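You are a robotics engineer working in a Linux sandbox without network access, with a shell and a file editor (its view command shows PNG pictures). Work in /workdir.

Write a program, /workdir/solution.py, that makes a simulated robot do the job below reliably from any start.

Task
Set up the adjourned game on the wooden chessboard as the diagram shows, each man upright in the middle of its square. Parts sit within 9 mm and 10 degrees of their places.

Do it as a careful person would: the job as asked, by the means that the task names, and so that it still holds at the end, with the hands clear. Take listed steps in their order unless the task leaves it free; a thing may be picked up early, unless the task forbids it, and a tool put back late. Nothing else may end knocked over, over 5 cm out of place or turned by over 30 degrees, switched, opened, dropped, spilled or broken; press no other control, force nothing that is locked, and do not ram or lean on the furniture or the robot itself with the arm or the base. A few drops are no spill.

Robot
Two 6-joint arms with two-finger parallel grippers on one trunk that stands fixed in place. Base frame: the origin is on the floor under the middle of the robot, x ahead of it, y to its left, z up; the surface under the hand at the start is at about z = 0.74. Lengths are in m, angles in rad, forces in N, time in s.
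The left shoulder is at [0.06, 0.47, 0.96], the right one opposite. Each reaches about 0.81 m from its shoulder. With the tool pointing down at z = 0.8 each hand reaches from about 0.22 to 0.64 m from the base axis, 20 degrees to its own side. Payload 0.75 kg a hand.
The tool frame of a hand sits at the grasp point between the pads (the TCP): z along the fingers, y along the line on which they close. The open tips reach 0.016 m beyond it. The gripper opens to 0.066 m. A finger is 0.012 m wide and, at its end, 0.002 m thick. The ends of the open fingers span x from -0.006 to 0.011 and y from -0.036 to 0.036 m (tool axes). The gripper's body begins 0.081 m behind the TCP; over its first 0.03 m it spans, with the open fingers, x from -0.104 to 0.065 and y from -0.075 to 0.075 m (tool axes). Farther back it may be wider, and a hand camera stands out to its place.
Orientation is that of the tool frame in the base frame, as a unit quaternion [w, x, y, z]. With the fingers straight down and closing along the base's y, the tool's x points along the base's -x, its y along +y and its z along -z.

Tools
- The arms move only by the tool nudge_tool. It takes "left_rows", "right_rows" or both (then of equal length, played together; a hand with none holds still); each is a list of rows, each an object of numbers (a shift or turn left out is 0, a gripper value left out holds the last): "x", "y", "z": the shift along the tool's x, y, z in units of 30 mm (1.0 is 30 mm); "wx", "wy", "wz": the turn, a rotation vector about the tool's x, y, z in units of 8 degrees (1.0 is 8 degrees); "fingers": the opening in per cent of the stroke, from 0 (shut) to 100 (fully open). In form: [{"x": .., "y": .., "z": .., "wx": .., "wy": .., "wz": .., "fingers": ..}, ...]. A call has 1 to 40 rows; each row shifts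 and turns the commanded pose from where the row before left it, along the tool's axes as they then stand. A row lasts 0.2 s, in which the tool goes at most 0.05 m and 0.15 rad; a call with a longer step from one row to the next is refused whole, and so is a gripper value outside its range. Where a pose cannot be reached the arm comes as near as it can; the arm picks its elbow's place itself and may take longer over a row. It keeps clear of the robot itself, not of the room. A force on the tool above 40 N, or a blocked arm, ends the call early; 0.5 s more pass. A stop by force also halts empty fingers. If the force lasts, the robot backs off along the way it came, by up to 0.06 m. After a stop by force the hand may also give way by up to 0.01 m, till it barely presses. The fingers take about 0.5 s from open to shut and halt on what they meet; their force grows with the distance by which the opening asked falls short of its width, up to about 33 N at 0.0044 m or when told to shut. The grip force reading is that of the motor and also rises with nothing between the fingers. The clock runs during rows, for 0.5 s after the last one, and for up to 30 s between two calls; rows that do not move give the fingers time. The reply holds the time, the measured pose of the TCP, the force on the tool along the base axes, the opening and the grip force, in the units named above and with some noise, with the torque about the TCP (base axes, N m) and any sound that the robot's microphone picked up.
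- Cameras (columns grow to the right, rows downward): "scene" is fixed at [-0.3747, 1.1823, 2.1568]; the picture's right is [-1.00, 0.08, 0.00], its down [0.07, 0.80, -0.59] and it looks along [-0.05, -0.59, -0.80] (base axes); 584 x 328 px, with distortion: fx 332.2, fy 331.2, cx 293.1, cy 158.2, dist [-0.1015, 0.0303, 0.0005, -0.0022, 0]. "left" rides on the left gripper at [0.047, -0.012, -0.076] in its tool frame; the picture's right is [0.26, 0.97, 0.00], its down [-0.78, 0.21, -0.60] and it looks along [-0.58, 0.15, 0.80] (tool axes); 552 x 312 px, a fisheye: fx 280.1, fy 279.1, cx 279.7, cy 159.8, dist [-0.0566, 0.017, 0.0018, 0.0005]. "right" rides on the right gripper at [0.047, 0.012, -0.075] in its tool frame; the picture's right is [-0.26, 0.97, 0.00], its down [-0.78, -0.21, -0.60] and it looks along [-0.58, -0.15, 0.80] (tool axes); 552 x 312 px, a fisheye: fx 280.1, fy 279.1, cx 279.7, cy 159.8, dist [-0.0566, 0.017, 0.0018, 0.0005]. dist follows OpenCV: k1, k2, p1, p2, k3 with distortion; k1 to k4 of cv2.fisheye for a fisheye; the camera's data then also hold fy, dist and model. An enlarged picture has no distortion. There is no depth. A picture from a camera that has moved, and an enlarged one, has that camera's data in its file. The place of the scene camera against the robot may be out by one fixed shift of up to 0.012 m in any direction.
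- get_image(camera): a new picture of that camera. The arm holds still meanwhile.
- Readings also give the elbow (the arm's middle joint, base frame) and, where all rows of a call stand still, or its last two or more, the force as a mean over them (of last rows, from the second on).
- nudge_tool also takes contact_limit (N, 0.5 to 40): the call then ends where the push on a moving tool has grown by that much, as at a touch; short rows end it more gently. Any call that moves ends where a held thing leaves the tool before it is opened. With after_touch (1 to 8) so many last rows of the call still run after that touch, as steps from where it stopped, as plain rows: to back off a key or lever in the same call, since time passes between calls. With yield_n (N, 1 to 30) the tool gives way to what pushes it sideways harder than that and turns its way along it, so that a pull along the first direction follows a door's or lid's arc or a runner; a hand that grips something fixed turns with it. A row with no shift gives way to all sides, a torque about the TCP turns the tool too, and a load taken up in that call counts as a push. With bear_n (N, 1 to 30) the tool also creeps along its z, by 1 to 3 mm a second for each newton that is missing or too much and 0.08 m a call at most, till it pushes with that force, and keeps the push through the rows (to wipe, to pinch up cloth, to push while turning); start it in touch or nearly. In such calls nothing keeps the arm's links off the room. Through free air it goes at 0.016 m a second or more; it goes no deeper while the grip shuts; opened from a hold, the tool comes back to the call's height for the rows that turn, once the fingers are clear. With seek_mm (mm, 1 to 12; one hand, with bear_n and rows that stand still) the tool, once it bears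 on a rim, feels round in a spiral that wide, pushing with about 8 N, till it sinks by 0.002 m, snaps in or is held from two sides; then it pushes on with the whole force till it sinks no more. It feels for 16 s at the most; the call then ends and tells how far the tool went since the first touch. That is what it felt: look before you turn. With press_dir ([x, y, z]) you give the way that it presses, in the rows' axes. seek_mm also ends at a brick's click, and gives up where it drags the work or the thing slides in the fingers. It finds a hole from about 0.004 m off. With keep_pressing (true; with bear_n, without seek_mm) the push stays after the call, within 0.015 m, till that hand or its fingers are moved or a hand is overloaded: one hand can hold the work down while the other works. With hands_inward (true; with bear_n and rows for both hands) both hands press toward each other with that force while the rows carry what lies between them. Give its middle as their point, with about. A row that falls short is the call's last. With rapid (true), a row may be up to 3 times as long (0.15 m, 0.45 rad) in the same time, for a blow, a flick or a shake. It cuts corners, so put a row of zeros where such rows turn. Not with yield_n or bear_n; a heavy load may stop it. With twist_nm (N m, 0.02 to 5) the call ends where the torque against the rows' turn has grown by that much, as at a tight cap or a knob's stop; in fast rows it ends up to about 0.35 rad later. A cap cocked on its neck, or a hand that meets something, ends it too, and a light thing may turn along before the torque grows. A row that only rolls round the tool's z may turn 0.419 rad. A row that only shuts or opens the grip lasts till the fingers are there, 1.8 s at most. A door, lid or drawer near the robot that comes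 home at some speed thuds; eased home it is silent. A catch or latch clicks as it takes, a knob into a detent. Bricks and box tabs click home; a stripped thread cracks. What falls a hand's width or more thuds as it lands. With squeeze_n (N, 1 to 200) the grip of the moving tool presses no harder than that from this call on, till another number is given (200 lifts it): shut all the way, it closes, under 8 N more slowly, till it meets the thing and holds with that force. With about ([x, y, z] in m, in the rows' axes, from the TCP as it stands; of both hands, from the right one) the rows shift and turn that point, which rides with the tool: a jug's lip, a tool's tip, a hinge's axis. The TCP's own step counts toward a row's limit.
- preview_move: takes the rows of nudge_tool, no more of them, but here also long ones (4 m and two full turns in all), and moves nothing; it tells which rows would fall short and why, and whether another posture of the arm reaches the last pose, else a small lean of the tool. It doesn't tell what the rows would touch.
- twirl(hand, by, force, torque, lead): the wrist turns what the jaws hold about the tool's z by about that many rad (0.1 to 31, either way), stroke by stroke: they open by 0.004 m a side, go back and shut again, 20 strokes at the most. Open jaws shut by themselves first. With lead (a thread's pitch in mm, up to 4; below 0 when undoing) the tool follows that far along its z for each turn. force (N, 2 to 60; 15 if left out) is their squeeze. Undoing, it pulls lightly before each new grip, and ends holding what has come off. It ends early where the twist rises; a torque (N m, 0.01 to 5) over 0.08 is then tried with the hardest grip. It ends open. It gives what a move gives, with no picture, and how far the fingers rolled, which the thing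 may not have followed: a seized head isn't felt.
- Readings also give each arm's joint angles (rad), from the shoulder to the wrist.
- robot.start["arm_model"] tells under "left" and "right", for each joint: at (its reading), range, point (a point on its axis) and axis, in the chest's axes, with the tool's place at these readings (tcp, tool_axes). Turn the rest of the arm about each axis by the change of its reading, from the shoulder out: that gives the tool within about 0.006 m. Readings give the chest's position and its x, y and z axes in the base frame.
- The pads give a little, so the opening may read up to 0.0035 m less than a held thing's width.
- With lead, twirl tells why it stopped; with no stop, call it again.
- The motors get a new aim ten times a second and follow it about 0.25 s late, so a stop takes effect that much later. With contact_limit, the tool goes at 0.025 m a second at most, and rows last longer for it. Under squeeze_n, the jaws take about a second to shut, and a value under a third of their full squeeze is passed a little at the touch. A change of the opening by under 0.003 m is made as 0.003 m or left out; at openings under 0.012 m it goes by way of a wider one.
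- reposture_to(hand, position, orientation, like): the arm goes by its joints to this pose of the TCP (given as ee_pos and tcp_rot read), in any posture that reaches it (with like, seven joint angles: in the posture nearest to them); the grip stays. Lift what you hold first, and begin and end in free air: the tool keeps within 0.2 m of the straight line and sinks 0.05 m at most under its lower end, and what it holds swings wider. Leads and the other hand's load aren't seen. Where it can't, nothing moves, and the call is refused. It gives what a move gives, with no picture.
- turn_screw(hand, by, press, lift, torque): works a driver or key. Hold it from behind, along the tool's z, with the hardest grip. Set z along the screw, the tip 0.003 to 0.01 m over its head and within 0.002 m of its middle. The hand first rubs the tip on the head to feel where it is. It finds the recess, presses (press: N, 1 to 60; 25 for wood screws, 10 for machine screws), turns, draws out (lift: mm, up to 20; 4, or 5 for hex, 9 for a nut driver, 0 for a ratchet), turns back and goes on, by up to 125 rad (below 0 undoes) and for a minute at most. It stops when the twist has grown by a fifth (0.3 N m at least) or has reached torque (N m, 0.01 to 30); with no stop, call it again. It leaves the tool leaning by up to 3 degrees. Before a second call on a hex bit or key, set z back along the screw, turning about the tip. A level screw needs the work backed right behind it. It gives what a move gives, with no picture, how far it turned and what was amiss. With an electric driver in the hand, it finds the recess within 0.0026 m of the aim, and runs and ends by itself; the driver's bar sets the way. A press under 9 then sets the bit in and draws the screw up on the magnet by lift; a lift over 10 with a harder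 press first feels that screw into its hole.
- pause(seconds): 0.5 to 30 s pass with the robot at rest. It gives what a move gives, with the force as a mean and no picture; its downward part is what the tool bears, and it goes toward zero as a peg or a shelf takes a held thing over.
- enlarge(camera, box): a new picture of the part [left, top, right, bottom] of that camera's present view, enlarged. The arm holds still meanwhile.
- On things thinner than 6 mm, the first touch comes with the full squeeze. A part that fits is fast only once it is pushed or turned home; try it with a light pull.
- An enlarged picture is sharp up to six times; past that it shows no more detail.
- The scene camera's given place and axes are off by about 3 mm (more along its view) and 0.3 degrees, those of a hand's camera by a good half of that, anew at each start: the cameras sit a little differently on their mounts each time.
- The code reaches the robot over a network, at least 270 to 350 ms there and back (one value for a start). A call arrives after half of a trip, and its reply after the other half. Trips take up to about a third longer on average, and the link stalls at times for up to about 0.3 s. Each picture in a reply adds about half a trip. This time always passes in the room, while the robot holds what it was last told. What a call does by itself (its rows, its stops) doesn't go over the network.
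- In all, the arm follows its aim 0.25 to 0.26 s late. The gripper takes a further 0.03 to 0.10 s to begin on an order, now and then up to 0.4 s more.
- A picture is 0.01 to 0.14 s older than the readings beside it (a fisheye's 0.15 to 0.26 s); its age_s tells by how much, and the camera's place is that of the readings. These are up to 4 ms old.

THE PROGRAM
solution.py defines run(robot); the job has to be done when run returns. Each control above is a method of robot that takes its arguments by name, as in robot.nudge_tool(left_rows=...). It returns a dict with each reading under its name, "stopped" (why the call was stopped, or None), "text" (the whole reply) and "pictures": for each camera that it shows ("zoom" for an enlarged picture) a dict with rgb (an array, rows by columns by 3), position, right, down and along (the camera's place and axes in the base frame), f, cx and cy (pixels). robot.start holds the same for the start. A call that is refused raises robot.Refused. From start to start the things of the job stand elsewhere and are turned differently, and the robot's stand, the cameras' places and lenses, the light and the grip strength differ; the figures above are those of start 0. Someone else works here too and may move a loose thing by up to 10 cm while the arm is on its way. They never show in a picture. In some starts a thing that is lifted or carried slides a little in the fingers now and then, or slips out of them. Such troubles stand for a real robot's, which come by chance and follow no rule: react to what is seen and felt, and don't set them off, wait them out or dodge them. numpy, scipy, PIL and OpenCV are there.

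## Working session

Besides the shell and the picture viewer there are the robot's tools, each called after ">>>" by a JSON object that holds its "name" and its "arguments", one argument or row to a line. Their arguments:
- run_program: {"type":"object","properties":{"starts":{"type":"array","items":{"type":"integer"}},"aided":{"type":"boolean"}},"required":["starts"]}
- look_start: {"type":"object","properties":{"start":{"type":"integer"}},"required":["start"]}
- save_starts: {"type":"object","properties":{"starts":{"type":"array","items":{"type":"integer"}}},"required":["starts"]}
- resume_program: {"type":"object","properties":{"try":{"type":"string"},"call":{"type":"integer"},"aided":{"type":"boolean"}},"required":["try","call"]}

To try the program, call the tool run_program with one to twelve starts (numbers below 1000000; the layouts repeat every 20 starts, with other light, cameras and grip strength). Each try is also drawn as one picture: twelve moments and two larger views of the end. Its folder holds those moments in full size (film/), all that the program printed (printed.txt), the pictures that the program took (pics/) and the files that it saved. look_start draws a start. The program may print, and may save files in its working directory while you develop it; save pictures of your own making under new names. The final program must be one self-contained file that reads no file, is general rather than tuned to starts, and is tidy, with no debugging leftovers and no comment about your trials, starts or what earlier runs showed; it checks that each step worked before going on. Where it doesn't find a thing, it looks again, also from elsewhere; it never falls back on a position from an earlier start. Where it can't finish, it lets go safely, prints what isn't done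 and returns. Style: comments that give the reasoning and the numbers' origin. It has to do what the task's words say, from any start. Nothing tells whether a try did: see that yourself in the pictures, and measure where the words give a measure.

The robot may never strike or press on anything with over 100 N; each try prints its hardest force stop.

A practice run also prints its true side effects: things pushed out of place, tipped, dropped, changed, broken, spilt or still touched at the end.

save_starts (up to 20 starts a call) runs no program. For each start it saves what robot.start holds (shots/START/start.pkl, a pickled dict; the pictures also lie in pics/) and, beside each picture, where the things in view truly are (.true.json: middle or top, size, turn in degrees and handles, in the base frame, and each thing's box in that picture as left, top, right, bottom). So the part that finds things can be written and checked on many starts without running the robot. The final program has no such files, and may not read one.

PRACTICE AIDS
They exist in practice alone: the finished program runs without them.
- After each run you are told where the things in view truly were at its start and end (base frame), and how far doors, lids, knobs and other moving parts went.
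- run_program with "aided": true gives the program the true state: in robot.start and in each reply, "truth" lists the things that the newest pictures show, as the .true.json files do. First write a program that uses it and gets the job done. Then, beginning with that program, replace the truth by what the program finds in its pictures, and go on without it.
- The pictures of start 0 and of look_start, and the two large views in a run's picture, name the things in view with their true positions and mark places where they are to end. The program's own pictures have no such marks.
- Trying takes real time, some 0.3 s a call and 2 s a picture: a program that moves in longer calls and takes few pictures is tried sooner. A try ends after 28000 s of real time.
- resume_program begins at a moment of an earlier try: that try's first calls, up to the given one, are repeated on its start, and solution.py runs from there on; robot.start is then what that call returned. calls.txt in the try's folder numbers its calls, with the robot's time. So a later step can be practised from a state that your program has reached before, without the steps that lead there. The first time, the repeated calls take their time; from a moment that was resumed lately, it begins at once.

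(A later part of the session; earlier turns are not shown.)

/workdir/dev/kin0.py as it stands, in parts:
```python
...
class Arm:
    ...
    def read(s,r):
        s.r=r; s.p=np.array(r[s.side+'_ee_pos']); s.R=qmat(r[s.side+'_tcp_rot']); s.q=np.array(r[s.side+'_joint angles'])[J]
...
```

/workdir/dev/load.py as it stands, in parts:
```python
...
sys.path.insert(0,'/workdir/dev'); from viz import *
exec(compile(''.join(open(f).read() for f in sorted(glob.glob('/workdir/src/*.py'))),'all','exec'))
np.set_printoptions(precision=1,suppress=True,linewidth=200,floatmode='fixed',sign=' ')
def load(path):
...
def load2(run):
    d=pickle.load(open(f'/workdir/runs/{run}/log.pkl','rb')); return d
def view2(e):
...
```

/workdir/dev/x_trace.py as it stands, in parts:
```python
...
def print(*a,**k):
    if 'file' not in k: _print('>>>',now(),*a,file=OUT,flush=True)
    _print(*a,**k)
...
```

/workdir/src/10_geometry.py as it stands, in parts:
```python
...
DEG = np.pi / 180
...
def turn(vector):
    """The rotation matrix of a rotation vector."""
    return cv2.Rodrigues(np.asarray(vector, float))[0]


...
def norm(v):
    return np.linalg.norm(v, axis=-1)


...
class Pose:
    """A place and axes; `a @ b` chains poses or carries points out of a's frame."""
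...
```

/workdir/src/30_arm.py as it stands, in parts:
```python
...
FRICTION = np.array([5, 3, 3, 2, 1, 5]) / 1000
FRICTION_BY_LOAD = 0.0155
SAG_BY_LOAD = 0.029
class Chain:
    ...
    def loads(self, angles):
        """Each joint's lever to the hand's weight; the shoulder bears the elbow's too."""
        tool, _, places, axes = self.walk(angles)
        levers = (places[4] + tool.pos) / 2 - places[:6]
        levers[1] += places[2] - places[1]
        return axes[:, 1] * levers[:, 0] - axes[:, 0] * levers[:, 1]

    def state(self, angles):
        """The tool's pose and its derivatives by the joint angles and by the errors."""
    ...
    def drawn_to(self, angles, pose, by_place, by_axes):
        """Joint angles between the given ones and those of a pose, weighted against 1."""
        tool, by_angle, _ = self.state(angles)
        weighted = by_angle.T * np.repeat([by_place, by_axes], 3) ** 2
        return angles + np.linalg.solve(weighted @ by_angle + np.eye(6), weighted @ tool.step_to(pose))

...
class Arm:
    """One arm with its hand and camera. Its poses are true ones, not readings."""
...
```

```bash
cd /workdir && cat dev/calls.py; tail -12 runs/018_start17/notes.txt | cut -c1-220; python3 - <<'E'
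import pickle,numpy as np
np.set_printoptions(precision=1,suppress=True,linewidth=200)
d=pickle.load(open('runs/018_start17/log.pkl','rb'))
for c in d['calls'][-28:]:
    if 'goal' in c: print('%.0f'%c['t'],c['side'],c['tag'],'goal',np.round(c['goal'],2).tolist(),'err',(c['q']-c['goal'])*1e3,'miss',c['miss']*1e3,'sag',c['drive'][:3,1]*1e3,'fr',c['drive'][:3,2])
E
```

```text
import pickle,sys,numpy as np,re
d=pickle.load(open('/workdir/runs/'+sys.argv[1]+'/log.pkl','rb')); C=d['calls']
f=lambda a:' '.join('%.0f'%x for x in np.asarray(a)*1e3)
for i,c in [(i,c) for i,c in enumerate(C) if float(sys.argv[2])<=c['t']<=float(sys.argv[3])][:40]:
    if 'goal' in c: print(c['t'],c['side'][0],'mm',f(c['miss']),'op',c['op'],'F',c['force'],*(['step',f(c['last']),'err',f(c['q']-c['goal'])] if len(sys.argv)>4 else []))
    else: print(c['t'],c['side'][0],'fingers',c['op'],c['grip'])
   locate 147 0.72 [ -0.0 -0.0 ] | true-est [ 0.5 -0.3 0.2 ] tilt 0 z 0.745
   shut 12.1 of 12.4 head at [ 2.9 0.7 11.9 ]
   inhand 148 0.69 op 12.1 head [ 3.6 0.8 11.4 ] turn [ -0.3 0.5 -0.0 ] tilt 2 | true-est [ -0.5 0.1 -0.7 ] tilt 2 z 0.83
   inhand 149 0.63 op 12.1 head [ 3.7 0.4 11.2 ] turn [ -0.0 -0.2 -0.0 ] tilt 1 | true-est [ 0.1 -0.2 -0.8 ] tilt 1 z 0.765
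   locate 150 0.65 [ 1.3 1.3 ] | true-est [ 0.2 0.9 0.2 ] tilt 0 z 0.753
survey 1205.0 pic 154 [ 350.6 -84.7 753.1 ] cpu 12 P:0.76 R:0.73 K:0.71 Q:0.71 N:0.68 p:0.74 P:0.56 missing  n 16
survey 1205.0 pic 158 [ 502.2 -74.2 753.1 ] cpu 11 p:0.75 p:0.69 Q:0.66 N:0.66 k:0.61 P:0.56 r:0.54 missing  n 16
survey 1205.0 pic 162 [ 340.1 66.9 753.1 ] cpu 11 p:0.79 Q:0.65 R:0.63 P:0.61 P:0.57 B:0.53 missing  n 16
survey 1205.0 pic 166 [ 491.7 77.4 753.1 ] cpu 12 p:0.80 b:0.74 Q:0.74 p:0.69 n:0.62 B:0.61 P:0.60 q:0.62 r:0.57 missing  n 16
FINAL Pa4:1.4 pa6:2.0 Bb3:1.8 bb7:1.4 qc7:0.2 Qd4:1.2 nd7:3.7 Re1:1.7 Pf2:0.3 pf7:2.6 rf8:1.5 Kg1:1.1 Ng5:1.2 pg6:1.5 kg8:0.9 Ph3:1.6
>>> 1239.4 Not done: taking the hand away, as the left arm didn't get there (it fell short)
END 1239.4 real 1573 cpu 294 167 pics 391 calls
1115 left set white bishop goal [0.9, 0.65, 1.46, 0.05, 0.98, 0.06] err [-4.1  4.4 -1.9 -7.5  1.   0. ] miss [ 2.5  2.3 -1.7] sag [  29.    39.  -126.3] fr [1.1 0.9 1.1]
1116 left set white bishop goal [0.9, 0.65, 1.46, 0.05, 0.98, 0.06] err [-1.1  4.2 -0.2 -6.9 -2.4  2.1] miss [ 1.3  1.2 -2. ] sag [  29.    39.  -126.3] fr [1.1 0.9 1.1]
1118 left set white bishop goal [0.9, 0.65, 1.46, 0.05, 0.98, 0.06] err [ -0.7   1.4   2.6 -10.1  -4.4   2.2] miss [ 1.6  1.6 -1.4] sag [  29.    39.  -126.3] fr [1.1 0.9 1.1]
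1119 left set white bishop goal [0.9, 0.65, 1.46, 0.05, 0.98, 0.06] err [-1.3  1.1  2.7  1.4 -0.7 -6.9] miss [-0.3  1.  -1.2] sag [  29.    39.  -126.3] fr [1.1 0.9 1.1]
1121 left set white bishop goal [0.9, 0.66, 1.46, 0.05, 0.97, 0.06] err [-1.3 -2.8  3.1 -5.6 -1.   4.1] miss [1.  1.4 0.6] sag [  29.    39.  -126.3] fr [1.1 0.9 1.1]
1124 left set white bishop goal [0.9, 0.56, 1.42, 0.04, 1.11, 0.06] err [ 0.4 -7.4 12.3 -1.7 -3.  -0.3] miss [-1.5  2.2  0.2] sag [  29.    39.1 -125.3] fr [1.1 0.9 1.1]
1128 left survey151 goal [-0.1, -0.28, 2.0, 0.04, 1.38, -0.15] err [ -9.4  -1.9  62.1  29.2 -33.4 -13.5] miss [ -9.   -4.4 -17.6] sag [  29.    39.3 -120.6] fr [1.1 0.9 1.2]
1132 right survey151 goal [1.12, 0.45, 1.47, -0.07, 1.19, 1.58] err [ -0.7 -13.6  26.8  -0.5 -10.   -3. ] miss [-2.  -5.1 -1.2] sag [29.  30.6 -3.4] fr [1.1 1.1 1.2]
1137 right survey151 goal [1.02, 0.23, 1.82, -0.03, 1.0, 0.59] err [-7.1 -2.9  2.6 -0.5 -2.9 -5.6] miss [ 2.5 -1.7  0.5] sag [29.  30.7 -3.6] fr [1.  1.1 1.2]
1141 right survey151 goal [0.8, 0.23, 1.82, 0.08, 1.0, -0.55] err [-2.   2.4 -5.3 -2.1  8.3  5.5] miss [ 0.8 -0.8  0.4] sag [29.  30.6 -3.4] fr [1.  1.1 1.2]
1144 right survey151 goal [0.7, 0.45, 1.47, 0.12, 1.19, -1.53] err [ 1.4  1.6 -2.6 -0.5  7.6  5.1] miss [-1.1 -0.2 -0. ] sag [29.  30.7 -3.5] fr [1.  1.1 1.2]
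1152 right survey155 goal [1.08, 0.92, 0.69, -0.32, 1.54, 1.7] err [ -0.8   9.7 -16.5  -1.2   7.6  -8. ] miss [ 1.1  0.6 -0.5] sag [29.  31.4 -4.4] fr [1.  1.1 1.2]
1155 right survey155 goal [0.8, 0.57, 1.26, -0.02, 1.21, 0.56] err [-2.7  0.3 -0.7  0.7 -7.3  3.1] miss [2.1 0.4 0.1] sag [29.  31.4 -4.4] fr [1.  1.1 1.2]
1159 right survey155 goal [0.63, 0.57, 1.26, 0.07, 1.21, -0.51] err [ 0.6  0.5 -1.3  2.3  3.1 -0.2] miss [-0.7  0.4  0.1] sag [29.  31.4 -4.4] fr [1.  1.1 1.2]
1163 right survey155 goal [0.36, 0.93, 0.67, 0.38, 1.55, -1.65] err [ -1.1  10.  -20.6   3.1  12.4   4.7] miss [0.9 0.3 0.6] sag [29.  31.8 -4.8] fr [1.  1.1 1.1]
1169 right survey159 goal [-0.11, -0.28, 2.0, 0.03, 1.4, -0.07] err [ -0.3   4.4  11.9   7.4 -12.9  -1.1] miss [-0.   1.5 -4.7] sag [29.  31.2 -4.7] fr [1.  1.1 1.1]
1175 left survey159 goal [0.75, 0.47, 1.43, 0.13, 1.19, -1.6] err [ 1.2 -0.4 -1.8 -0.1  3.9  7.2] miss [-0.6 -0.2  0.7] sag [  29.    39.3 -120.7] fr [1.1 0.9 1.2]
1180 left survey159 goal [0.85, 0.24, 1.79, 0.09, 0.99, -0.63] err [ 0.4 -0.2  9.5 -4.3 -8.8  0.5] miss [-0.5  1.5 -2.5] sag [  29.    39.3 -120.9] fr [1.1 0.9 1.1]
1184 left survey159 goal [1.06, 0.24, 1.79, -0.02, 0.99, 0.51] err [ -4.8  -3.    8.5 -10.4   0.5  -3.2] miss [ 2.1  4.4 -1.1] sag [  29.    39.3 -120.8] fr [1.1 0.9 1.1]
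1188 left survey159 goal [1.16, 0.47, 1.43, -0.06, 1.19, 1.49] err [-5.7 -8.4  5.6 -8.9  3.2 -5.4] miss [3.4 3.5 2.5] sag [  29.    39.1 -120.7] fr [1.1 0.9 1.2]
1194 left survey163 goal [0.55, 0.85, 0.76, 0.12, 1.48, -1.54] err [  0.8  30.9 -54.8  13.3  29.1  14.6] miss [ 1.3 -4.7 -0.9] sag [  29.    41.2 -123.9] fr [1.1 0.9 1.1]
1198 left survey163 goal [0.64, 0.53, 1.33, 0.08, 1.16, -0.6] err [ 1.1 -7.4 13.7 11.1 -6.7 -3.1] miss [-3.3 -0.9 -0.2] sag [  29.    41.1 -123.7] fr [1.1 0.9 1.1]
1202 left survey163 goal [0.82, 0.53, 1.33, -0.01, 1.16, 0.48] err [-1.5 -3.1  1.2 -0.4  0.6 -3.4] miss [0.4 0.8 1.2] sag [  29.    41.1 -123.7] fr [1.1 0.9 1.1]
1205 left survey163 goal [0.9, 0.85, 0.76, -0.05, 1.48, 1.43] err [ -1.9  20.6 -60.4  -6.6  34.4  -4.8] miss [ 4.7 -2.   6.6] sag [  29.    41.9 -125.4] fr [1.1 0.9 1.1]
1239 left survey163 goal [-0.1, -0.28, 2.0, 0.04, 1.38, -0.15] err [  8.6   7.4  65.4  36.4 -47.2   4.4] miss [ -6.2 -10.4 -21. ] sag [  29.    41.9 -125.4] fr [1.1 0.9 1.1]
```

```bash
cd /workdir && python3 - <<'E'
import pickle,numpy as np,glob
np.set_printoptions(precision=1,suppress=True,linewidth=200)
for r in sorted(glob.glob('runs/01[48]*/log.pkl')):
    d=pickle.load(open(r,'rb'))
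    for side in ('left','right'):
        C=[c for c in d['calls'] if 'goal' in c and c['side']==side]
        print(r[5:16],side,len(C),'sag',C[-1]['drive'][:,1]*1e3,'fr',C[-1]['drive'][:,2], 'elbow sag hist',np.array([c['drive'][2,1] for c in C[::len(C)//8]])*1e3)
d=pickle.load(open('runs/018_start17/log.pkl','rb'))
prev=29
for c in d['calls']:
    if 'goal' in c and c['side']=='left':
        s=c['drive'][2,1]*1e3
        if abs(s-prev)>2.5 or c['stopped']: print('%.0f'%c['t'],c['tag'],'goal',np.round(c['goal'],2).tolist(),'err',(c['q']-c['goal'])*1e3,'sag %.0f'%s,c['stopped'])
        prev=s
E
```

```text
014_start10 left 158 sag [ 29.   42.8 -81.1  14.1  84.7  29. ] fr [0.6 1.  0.4 1.4 1.4 1.1] elbow sag hist [ 35.8   7.5   3.8 -13.8 -28.2 -33.1 -66.4 -67.2 -74.5]
014_start10 right 235 sag [29.  22.6 34.6 -9.3  8.8 29. ] fr [1.  1.1 1.3 1.2 2.8 1. ] elbow sag hist [24.8  3.7 -3.3 19.9 34.2 43.4 37.2 36.6 34.8]
014_start6/ left 110 sag [ 29.   41.6 -13.2  39.3  54.   29. ] fr [1.  1.1 0.7 1.  0.7 1.2] elbow sag hist [ 32.9  11.2  10.3 -10.2 -12.1 -11.2 -12.4 -15.4 -13. ]
014_start6/ right 122 sag [29.  27.9  8.5 20.5 62.8 29. ] fr [0.8 1.1 1.1 1.3 1.2 1. ] elbow sag hist [22.3 27.3 41.9 40.5 27.4 12.4  4.4  6.7  7.7]
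014_start8/ left 85 sag [ 29.   35.  -22.2  37.3  53.3  29. ] fr [0.8 1.  0.4 1.  0.2 1.2] elbow sag hist [ 39.    7.8   0.5 -18.4 -40.1 -34.1 -25.5 -24.3 -22.9]
014_start8/ right 152 sag [29.  27.1 20.9 25.7 25.2 29. ] fr [0.8 1.  1.2 1.1 1.  1.1] elbow sag hist [21.8 29.4 28.6 26.2 20.8 20.5 22.4 19.9]
014_start9/ left 113 sag [29.  24.6 47.3 31.8  8.6 29. ] fr [0.9 1.1 0.9 1.  1.3 1. ] elbow sag hist [35.9 24.2 22.9 27.2 30.5 23.5 40.6 48.5 47.3]
014_start9/ right 94 sag [ 29.   29.1 -13.4  24.6  40.7  29. ] fr [0.8 1.  1.3 1.1 0.7 1.1] elbow sag hist [ 25.3  30.4  24.6  15.9   7.9  -1.5  -5.5 -14.8 -15.7]
018_start11 left 166 sag [29.  31.1 17.6 54.5 31.7 29. ] fr [0.8 1.  0.8 0.8 0.8 0.9] elbow sag hist [29.3 23.6 30.  31.6 31.6 12.  15.1 18.  17.3]
018_start11 right 169 sag [ 29.   35.2 -35.6  -1.2  56.3  29. ] fr [1.1 1.  1.  1.2 0.9 1.2] elbow sag hist [ 22.1  -7.7 -17.1 -19.7 -37.1 -41.5 -40.4 -36.  -35.6]
018_start12 left 162 sag [ 29.   28.3 -34.1  13.6  66.7  29. ] fr [0.7 0.9 0.7 1.1 1.7 0.9] elbow sag hist [ 31.1  14.1   8.2  -2.2 -19.1 -22.2 -22.8 -29.9 -33.5]
018_start12 right 140 sag [29.  24.3 39.3 22.1 27.2 29. ] fr [0.8 1.1 1.5 1.  0.6 1. ] elbow sag hist [13.8 31.4 33.6 29.4 28.1 42.2 39.4 39.5 38.8]
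018_start16 left 160 sag [29.  28.4  7.6 39.7 31.  29. ] fr [1.1 1.1 0.9 1.1 0.4 1.2] elbow sag hist [33.7 13.6 15.9 17.6 22.2 16.7 11.7  7.3]
018_start16 right 151 sag [29.  31.4  0.4 29.7 38.5 29. ] fr [0.8 1.  0.8 0.7 1.  1.2] elbow sag hist [ 25.6   9.6  14.4 -15.7 -19.2 -17.4 -18.1 -16.    0.4]
018_start17 left 166 sag [  29.    41.9 -125.4  -23.8  127.2   29. ] fr [1.1 0.9 1.1 1.8 1.3 1. ] elbow sag hist [  23.7    9.6    9.8   -9.7  -46.7  -65.1  -95.9 -123.3 -120.7]
018_start17 right 142 sag [29.  31.2 -4.7 30.8 72.5 29. ] fr [1.  1.1 1.1 0.9 0.5 1.4] elbow sag hist [34.8 36.4 36.8 12.9 12.2 23.3 11.1  3.6 -3.5]
4 find goal [-0.09, -0.28, 2.0, -0.0, 1.42, -0.09] err [-7.  -6.6 -6.1 19.4  0.  -8.4] sag 24 None
45 find goal [0.92, 0.1, 1.52, 0.0, 1.34, -0.0] err [  2.8   2.7 -16.8   7.1   6.9   3.9] sag 14 None
52 cal goal [0.7, 0.71, 0.86, -0.1, 1.52, -1.69] err [ -2.9   8.2 -19.8   5.7   3.2  -1.1] sag 10 None
79 diagram goal [1.08, 0.24, 1.56, -0.62, 1.05, 1.26] err [-2.   6.  -5.1  2.4 -6.5 -1.6] sag 4 None
817 pick white rook goal [0.56, 0.28, 2.23, 0.04, 0.59, -0.28] err [ 0.  -5.6 -3.7  4.9  5.2 -8.5] sag 13 None
827 set white rook goal [1.13, 0.8, 0.94, 0.04, 1.36, 0.04] err [  2.7  12.1 -20.3  -4.   12.7   1. ] sag -2 None
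830 set white rook goal [1.13, 0.87, 1.03, 0.03, 1.19, 0.04] err [-0.9  6.3 -7.2 -3.6  5.8  0. ] sag -5 None
861 set white queen goal [0.92, 0.88, 0.73, 0.04, 1.49, -0.96] err [  2.6  15.1 -14.1  -2.2   8.9   2.6] sag -10 None
864 set white queen goal [0.92, 0.92, 0.87, 0.05, 1.3, -0.96] err [  2.4  13.2 -39.   -0.2  30.8   1.1] sag -22 None
887 pick white pawn goal [0.24, 0.21, 2.3, 1.14, 0.56, -2.05] err [  2.8   3.1  13.   35.7   2.7 -35. ] sag -24 None
899 set white pawn goal [1.04, 0.91, 0.87, 0.25, 0.73, -0.42] err [  1.1  15.2 -28.   -8.8  20.8   6.8] sag -43 None
930 pick white pawn goal [0.44, 0.47, 1.65, 0.06, 0.8, -0.14] err [  5.1  -5.3  14.9  22.6 -13.3  -2.8] sag -51 None
948 set white pawn goal [1.1, 0.88, 0.82, 0.03, 1.23, 0.01] err [  0.2   3.2 -14.5  -8.4  19.6  -2.5] sag -61 None
973 pick white pawn goal [0.36, 0.64, 1.57, 0.04, 0.88, -0.22] err [ 4.8 -5.8 10.6 18.  -2.8 -4.7] sag -63 None
1023 set white knight goal [1.0, 1.0, 0.66, -0.09, 0.92, 0.21] err [ -0.6  36.2 -65.8  -1.8  38.6  -1.7] sag -82 None
1026 set white knight goal [1.0, 1.1, 0.68, -0.1, 0.83, 0.23] err [ -0.8  13.5 -22.3  -3.6  12.9   0.1] sag -89 None
1057 pick white king goal [0.43, 0.07, 2.24, 0.52, 0.69, -1.53] err [ -0.5   5.1  32.5  51.7 -27.5 -51.8] sag -109 None
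1071 set white king goal [1.16, 0.79, 0.92, 0.09, 1.03, -0.21] err [ -4.4   6.9 -14.1 -11.   23.9  -5.2] sag -118 None
1091 pick white bishop goal [0.4, 0.38, 1.76, 0.04, 0.96, -0.17] err [ 2.4  1.7 13.4 26.2 -8.3 -9.4] sag -123 None
1096 pick white bishop goal [0.4, 0.5, 1.8, 0.04, 0.8, -0.17] err [  3.3   1.5  12.7  24.  -13.6  -9.5] sag -126 None
1128 survey151 goal [-0.1, -0.28, 2.0, 0.04, 1.38, -0.15] err [ -9.4  -1.9  62.1  29.2 -33.4 -13.5] sag -121 None
1194 survey163 goal [0.55, 0.85, 0.76, 0.12, 1.48, -1.54] err [  0.8  30.9 -54.8  13.3  29.1  14.6] sag -124 None
```

```bash
cd /workdir && cat dev/load.py | head -30; cat > dev/an40.py <<'E'
# replay the drive filter with a rigid drift of the command
import pickle,sys,glob,numpy as np
src=''.join(open(f).read() for f in sorted(glob.glob('/workdir/src/*.py'))); exec(src)
np.set_printoptions(precision=1,suppress=True,linewidth=200)
class R: pass
def replay(run,qpos,qrot,verbose=False):
    d=pickle.load(open(f'/workdir/runs/{run}/log.pkl','rb')); r=R(); r.start=d['start']
    for side in ('left','right'):
        A=Arm(r,side); ch=A.as_read; cmd=A.command
        x=np.r_[np.zeros(6),[SAG_BY_LOAD]*6,np.ones(6)]
        def about(p):
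            M=np.eye(6); M[:3,3:]=np.cross(np.eye(3),p).T; return M
        def loosen(P,p,a,b):
            M=about(-p); P[:6,:6]+=M@np.diag(np.repeat([a,b],3)**2)@M.T
        P=np.diag(np.r_[np.zeros(6),[0.01]*6,[0.3]*6]**2); loosen(P,cmd.pos,0.003,0.01)
        new=[];old=[];mm=[];mo=[]
        for c in d['calls']:
            if c['side']!=side: continue
            for row in c['k'][side+'_rows']:
                v=np.array([row.get(k,0) for k in ('x','y','z','wx','wy','wz')])
                cmd=cmd@Pose(v[:3]*0.03,turn(v[3:]*8*DEG))
            if 'goal' not in c or c['k'][side+'_rows'][0].get('fingers') is not None: continue
            q=c['q']; qc=q.copy()
            for _ in range(5): qc=ch.drawn_to(qc,cmd,300,100)
            ways=np.clip(c['last']/0.0006,-1,1); loads=ch.loads(q); tool,J,_=ch.state(q)
            H=np.c_[np.linalg.solve(J,about(tool.pos)),np.diag(loads),np.diag(-ways*(FRICTION+FRICTION_BY_LOAD*np.abs(loads)))]
            e=q-qc-H@x
            use=(np.abs(ways)==1)&(c['force'][2]<4)
            loosen(P,cmd.pos,qpos,qrot)
            if use.all(): new.append(e); old.append(q-c['goal']); mm.append(norm((J@e)[:3])); mo.append(norm(c['miss']))
            if use.any():
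                Hh=H[use]; K=P@Hh.T@np.linalg.inv(Hh@P@Hh.T+np.eye(use.sum())*0.003**2)
                x+=K@e[use]; P-=K@Hh@P
                cmd=Pose(x[:3],turn(x[3:6]))@cmd; x[:6]=0
            if verbose: print('%.0f'%c['t'],side,e*1e3,(q-c['goal'])*1e3,use*1)
        print(run,side,'new',np.std(new,0)*1e3,'old',np.std(old,0)*1e3,'mm %.2f %.2f | old %.2f %.2f'%(np.median(mm)*1e3,np.max(mm[2:])*1e3,np.median(mo)*1e3,np.max(mo[2:])*1e3),'sag',x[7:11]*1e3,'fr',x[12:])
for run in sys.argv[3:]: replay(run,float(sys.argv[1]),float(sys.argv[2]))
E
python3 dev/an40.py 0.00003 0.0001 014_start10 014_start6 018_start17; python3 dev/an40.py 0.0002 0.0007 014_start10 014_start6 018_start17
```

```text
import pickle,sys,glob,time
sys.path.insert(0,'/workdir/dev'); from viz import *
exec(compile(''.join(open(f).read() for f in sorted(glob.glob('/workdir/src/*.py'))),'all','exec'))
np.set_printoptions(precision=1,suppress=True,linewidth=200,floatmode='fixed',sign=' ')
def load(path):
    d=pickle.load(open(path+'/log.pkl','rb'))
    class R: start=d['start']
    arms={s:Arm(R,s) for s in('left','right')}; B=Board(list(arms.values())); B.pose=Pose(*d['board'])
    for s,A in arms.items():
        A.real.set_errors(d['err'][s]*np.r_[np.ones(42),np.zeros(6)])
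    def view(e):
        A=arms[e['side']]; A.angles=e['q']; A.opening=e['op']; return A.view_of(e['pic'])
    for e in d['log']:
        if e['tag'] in('find','cal','diagram','tray'): B.sight(arms[e['side']],view(e))
    b=[t for t in d['truth'] if 'board' in t['name']][0]
    W=B.pose@Pose(b['centre'][:2]+[0.753],turn(UP*(b['yaw']+90)*DEG)).inverse()
    return d,arms,B,W,view
KN={k.name:k for k in KINDS.values()}
def draw(v,items,crop=None,size=240):
    im=np.ascontiguousarray(v.rgb.astype(np.uint8)); 
    px=outline(v,items[0][0],items[0][1])[0]; c=(px.max(0)+px.min(0))/2; h=np.ptp(px,axis=0).max()*.65
    if crop is False: c=v.centre; h=276
    sc=size/(2*h); im=cv2.warpAffine(im,np.c_[np.eye(2)*sc,(h-c)*sc],(size,size),flags=cv2.INTER_LINEAR)
    for k,p,col in items:
        for q in outline(v,k,p)[0]: cv2.circle(im,tuple(np.rint((q-c+h)*sc*4).astype(int)),2,col if sample(v.clear,q)>.99 else (0,0,255),-1,cv2.LINE_AA,2)
    return im
def label(im,t): cv2.putText(im,t,(2,12),0,.42,(0,0,0),3); cv2.putText(im,t,(2,12),0,.42,(255,255,0),1); return im
def load2(run):
    d=pickle.load(open(f'/workdir/runs/{run}/log.pkl','rb')); return d
def view2(e):
014_start10 left new [3.3 5.9 7.6 3.6 5.7 3.9] old [ 3.   8.7 20.   6.1 12.1  5.2] mm 2.06 6.37 | old 2.99 15.60 sag [29.9 40.4 33.7 24.6] fr [ 0.  -0.   0.2  0.3  0.5 -0. ]
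014_start10 right new [105.6 231.5 369.9 590.7 193.  650.9] old [  5.2  69.9 124.5 105.6  22.8 187.8] mm 44.98 714.60 | old 2.47 325.32 sag [-63.7 404.4 103.5 164.4] fr [-4.4  0.4  2.8 18.4  8.3 15.8]
014_start6 left new [3.2 6.2 8.6 4.5 5.1 5.1] old [ 3.2  6.3 11.7  5.2  6.9  5.8] mm 2.17 12.19 | old 2.67 10.88 sag [30.  42.5 36.6 28.5] fr [ 0.  -0.   0.3  0.3  0.7  0. ]
014_start6 right new [2.7 5.3 6.7 3.5 5.4 4.6] old [2.7 4.6 7.1 4.  5.9 4.2] mm 2.31 5.29 | old 2.22 6.66 sag [26.  40.4 35.  43. ] fr [ 0.1 -0.  -0.   0.5  0.9  0.2]
018_start17 left new [ 3.5  6.2 10.5  4.3  6.8  5.8] old [ 3.5  8.  17.2 10.3 11.8  8.4] mm 2.27 8.62 | old 3.18 24.26 sag [29.3 29.5 28.4 23.4] fr [0.  0.  0.1 0.2 0.4 0. ]
018_start17 right new [2.8 5.  9.3 3.  5.6 4.6] old [ 2.6  5.3 10.   3.5  6.2  4.9] mm 2.16 7.18 | old 2.24 6.24 sag [26.5 35.2 30.1 43. ] fr [ 0.1  0.  -0.   0.2  0.1  0. ]
014_start10 left new [3.3 6.  8.4 4.2 6.  4.6] old [ 3.   8.7 20.   6.1 12.1  5.2] mm 2.14 6.30 | old 2.99 15.60 sag [30.3 34.5 33.9 33.3] fr [ 0.  -0.   0.2  0.3  0.5 -0. ]Traceback (most recent call last):
  File "/workdir/dev/an40.py", line 37, in <module>
    for run in sys.argv[3:]: replay(run,float(sys.argv[1]),float(sys.argv[2]))
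                             ~~~~~~^^^^^^^^^^^^^^^^^^^^^^^^^^^^^^^^^^^^^^^^^^^
  File "/workdir/dev/an40.py", line 32, in replay
    Hh=H[use]; K=P@Hh.T@np.linalg.inv(Hh@P@Hh.T+np.eye(use.sum())*0.003**2)
                        ~~~~~~~~~~~~~^^^^^^^^^^^^^^^^^^^^^^^^^^^^^^^^^^^^^^
    ainv = _umath_linalg.inv(a, signature=signature)
    raise LinAlgError("Singular matrix")
numpy.linalg.LinAlgError: Singular matrix
```

```bash
cd /workdir && python3 - <<'E'
s=open('dev/an40.py').read()
s=s.replace("                cmd=cmd@Pose(v[:3]*0.03,turn(v[3:]*8*DEG))","                led=cmd; cmd=cmd@Pose(v[:3]*0.03,turn(v[3:]*8*DEG))").replace("qc=ch.drawn_to(qc,cmd,300,100)","qc=ch.drawn_to(qc,led,300,100)")
s=s.replace("if use.all(): new","if use.all(): ALL.append(np.r_[e*ways,np.abs(c['last']),np.abs(c['goal']-c['q0'])])\n            if use.all(): new").replace("class R: pass","class R: pass\nALL=[]")
s+='''
ALL=np.array(ALL)
for j in range(6):
    out=[]
    for lo,hi in ((0,.003),(.003,.008),(.008,.02),(.02,.05),(.05,1)):
        m=(ALL[:,6+j]>lo)&(ALL[:,6+j]<=hi); out.append('%5.1f+-%4.1f(%3d)'%(ALL[m,j].mean()*1e3,ALL[m,j].std()*1e3,m.sum()))
    print(j,*out)
'''
open('dev/an40.py','w').write(s)
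E
python3 dev/an40.py 0.00003 0.0001 014_start6 014_start8 014_start9 018_start11 018_start12 018_start17 | cut -c1-230
```

```text
014_start6 left new [3.  5.4 7.8 4.2 4.9 4.9] old [ 3.2  6.3 11.7  5.2  6.9  5.8] mm 2.09 6.90 | old 2.67 10.88 sag [30.  41.7 36.8 29.6] fr [0.9 1.1 0.8 1.  1.  1.2]
014_start6 right new [2.6 4.1 6.4 3.4 5.5 4.2] old [2.7 4.6 7.1 4.  5.9 4.2] mm 2.04 4.88 | old 2.22 6.66 sag [26.2 40.5 36.  43.2] fr [0.8 1.1 1.1 1.2 1.5 1.1]
014_start8 left new [1.9 2.3 8.6 2.6 4.9 3.9] old [ 2.   3.  15.8  5.1  8.9  4.7] mm 1.65 6.88 | old 2.89 14.15 sag [27.8 35.8 36.6 31.9] fr [0.8 1.  0.3 1.  0.4 1.2]
014_start8 right new [2.4 2.4 3.7 2.8 3.7 3.3] old [2.4 2.9 4.6 3.7 4.1 4. ] mm 1.26 5.06 | old 1.35 4.59 sag [28.7 35.1 35.9 27.7] fr [0.8 1.  1.2 1.1 1.2 1.1]
014_start9 left new [2.5 4.4 7.  2.3 4.3 3.6] old [2.6 5.  8.  2.6 4.3 3.6] mm 1.59 3.64 | old 1.60 5.01 sag [28.1 34.2 33.8 26.7] fr [0.9 1.1 0.9 1.1 1.3 1. ]
014_start9 right new [1.8 3.9 5.7 3.3 4.  3.7] old [1.9 3.9 6.  3.9 4.5 2.7] mm 1.87 5.05 | old 1.96 7.13 sag [26.7 40.7 28.7 36.4] fr [0.7 1.1 1.3 1.1 1.1 1.1]
018_start11 left new [2.3 3.1 5.7 2.7 3.9 3.4] old [2.6 3.3 6.3 3.5 5.  3.5] mm 1.73 4.62 | old 1.87 9.11 sag [27.2 39.3 44.8 28.5] fr [0.7 1.  0.9 0.9 0.8 0.9]
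018_start11 right new [2.2 3.7 5.2 3.2 4.2 3.9] old [ 3.1  5.3 11.1  6.5  7.4  5.6] mm 1.61 4.12 | old 2.19 10.41 sag [28.8 32.9 38.2 32.2] fr [1.1 1.1 0.9 1.1 0.9 1.3]
018_start12 left new [3.2 4.2 7.8 3.3 4.4 4.2] old [ 3.7  5.5 11.2  6.   7.1  5.2] mm 1.92 5.88 | old 2.67 12.73 sag [25.1 41.6 38.2 27.1] fr [0.8 0.9 0.7 1.1 1.5 0.9]
018_start12 right new [3.  5.1 7.9 3.4 5.2 4.4] old [3.  5.5 7.9 4.1 5.4 4.6] mm 1.63 7.93 | old 1.86 9.09 sag [26.8 33.1 34.9 39.4] fr [0.8 1.1 1.5 1.  0.8 1. ]
018_start17 left new [ 3.2  5.3 10.   4.   6.5  5.4] old [ 3.5  8.  17.2 10.3 11.8  8.4] mm 2.18 6.53 | old 3.18 24.26 sag [29.1 29.2 29.4 25.2] fr [1.  1.  1.1 1.2 1.4 1. ]
018_start17 right new [2.5 4.4 8.9 3.1 5.5 4.5] old [ 2.6  5.3 10.   3.5  6.2  4.9] mm 1.81 5.62 | old 2.24 6.24 sag [26.3 35.3 31.2 42.9] fr [1.1 1.1 1.2 0.9 0.7 1.3]
0  -0.7+- 1.6(240)  -0.9+- 2.0(117)  -0.3+- 2.4(199)   1.4+- 3.3(142)   1.3+- 3.8( 77)
1   0.6+- 2.3( 89)  -0.1+- 3.2(105)   1.0+- 3.8(160)   0.3+- 3.8(281)  -1.8+- 6.0(140)
2   1.2+- 5.2(111)  -0.3+- 4.5(109)  -2.0+- 5.5(149)  -0.2+- 7.0(216)   0.4+-10.5(190)
3   0.3+- 3.0(183)  -0.2+- 2.9(280)  -0.1+- 3.6(169)  -0.7+- 3.8(104)  -1.5+- 3.7( 39)
4   0.6+- 5.2( 95)   0.1+- 5.2(118)  -0.1+- 4.6(233)   0.6+- 5.0(266)  -0.1+- 4.5( 63)
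5   1.3+- 3.3(141)   0.5+- 4.1(129)   0.9+- 4.8(109)   0.1+- 5.5( 51)  -1.2+- 3.9(345)
```

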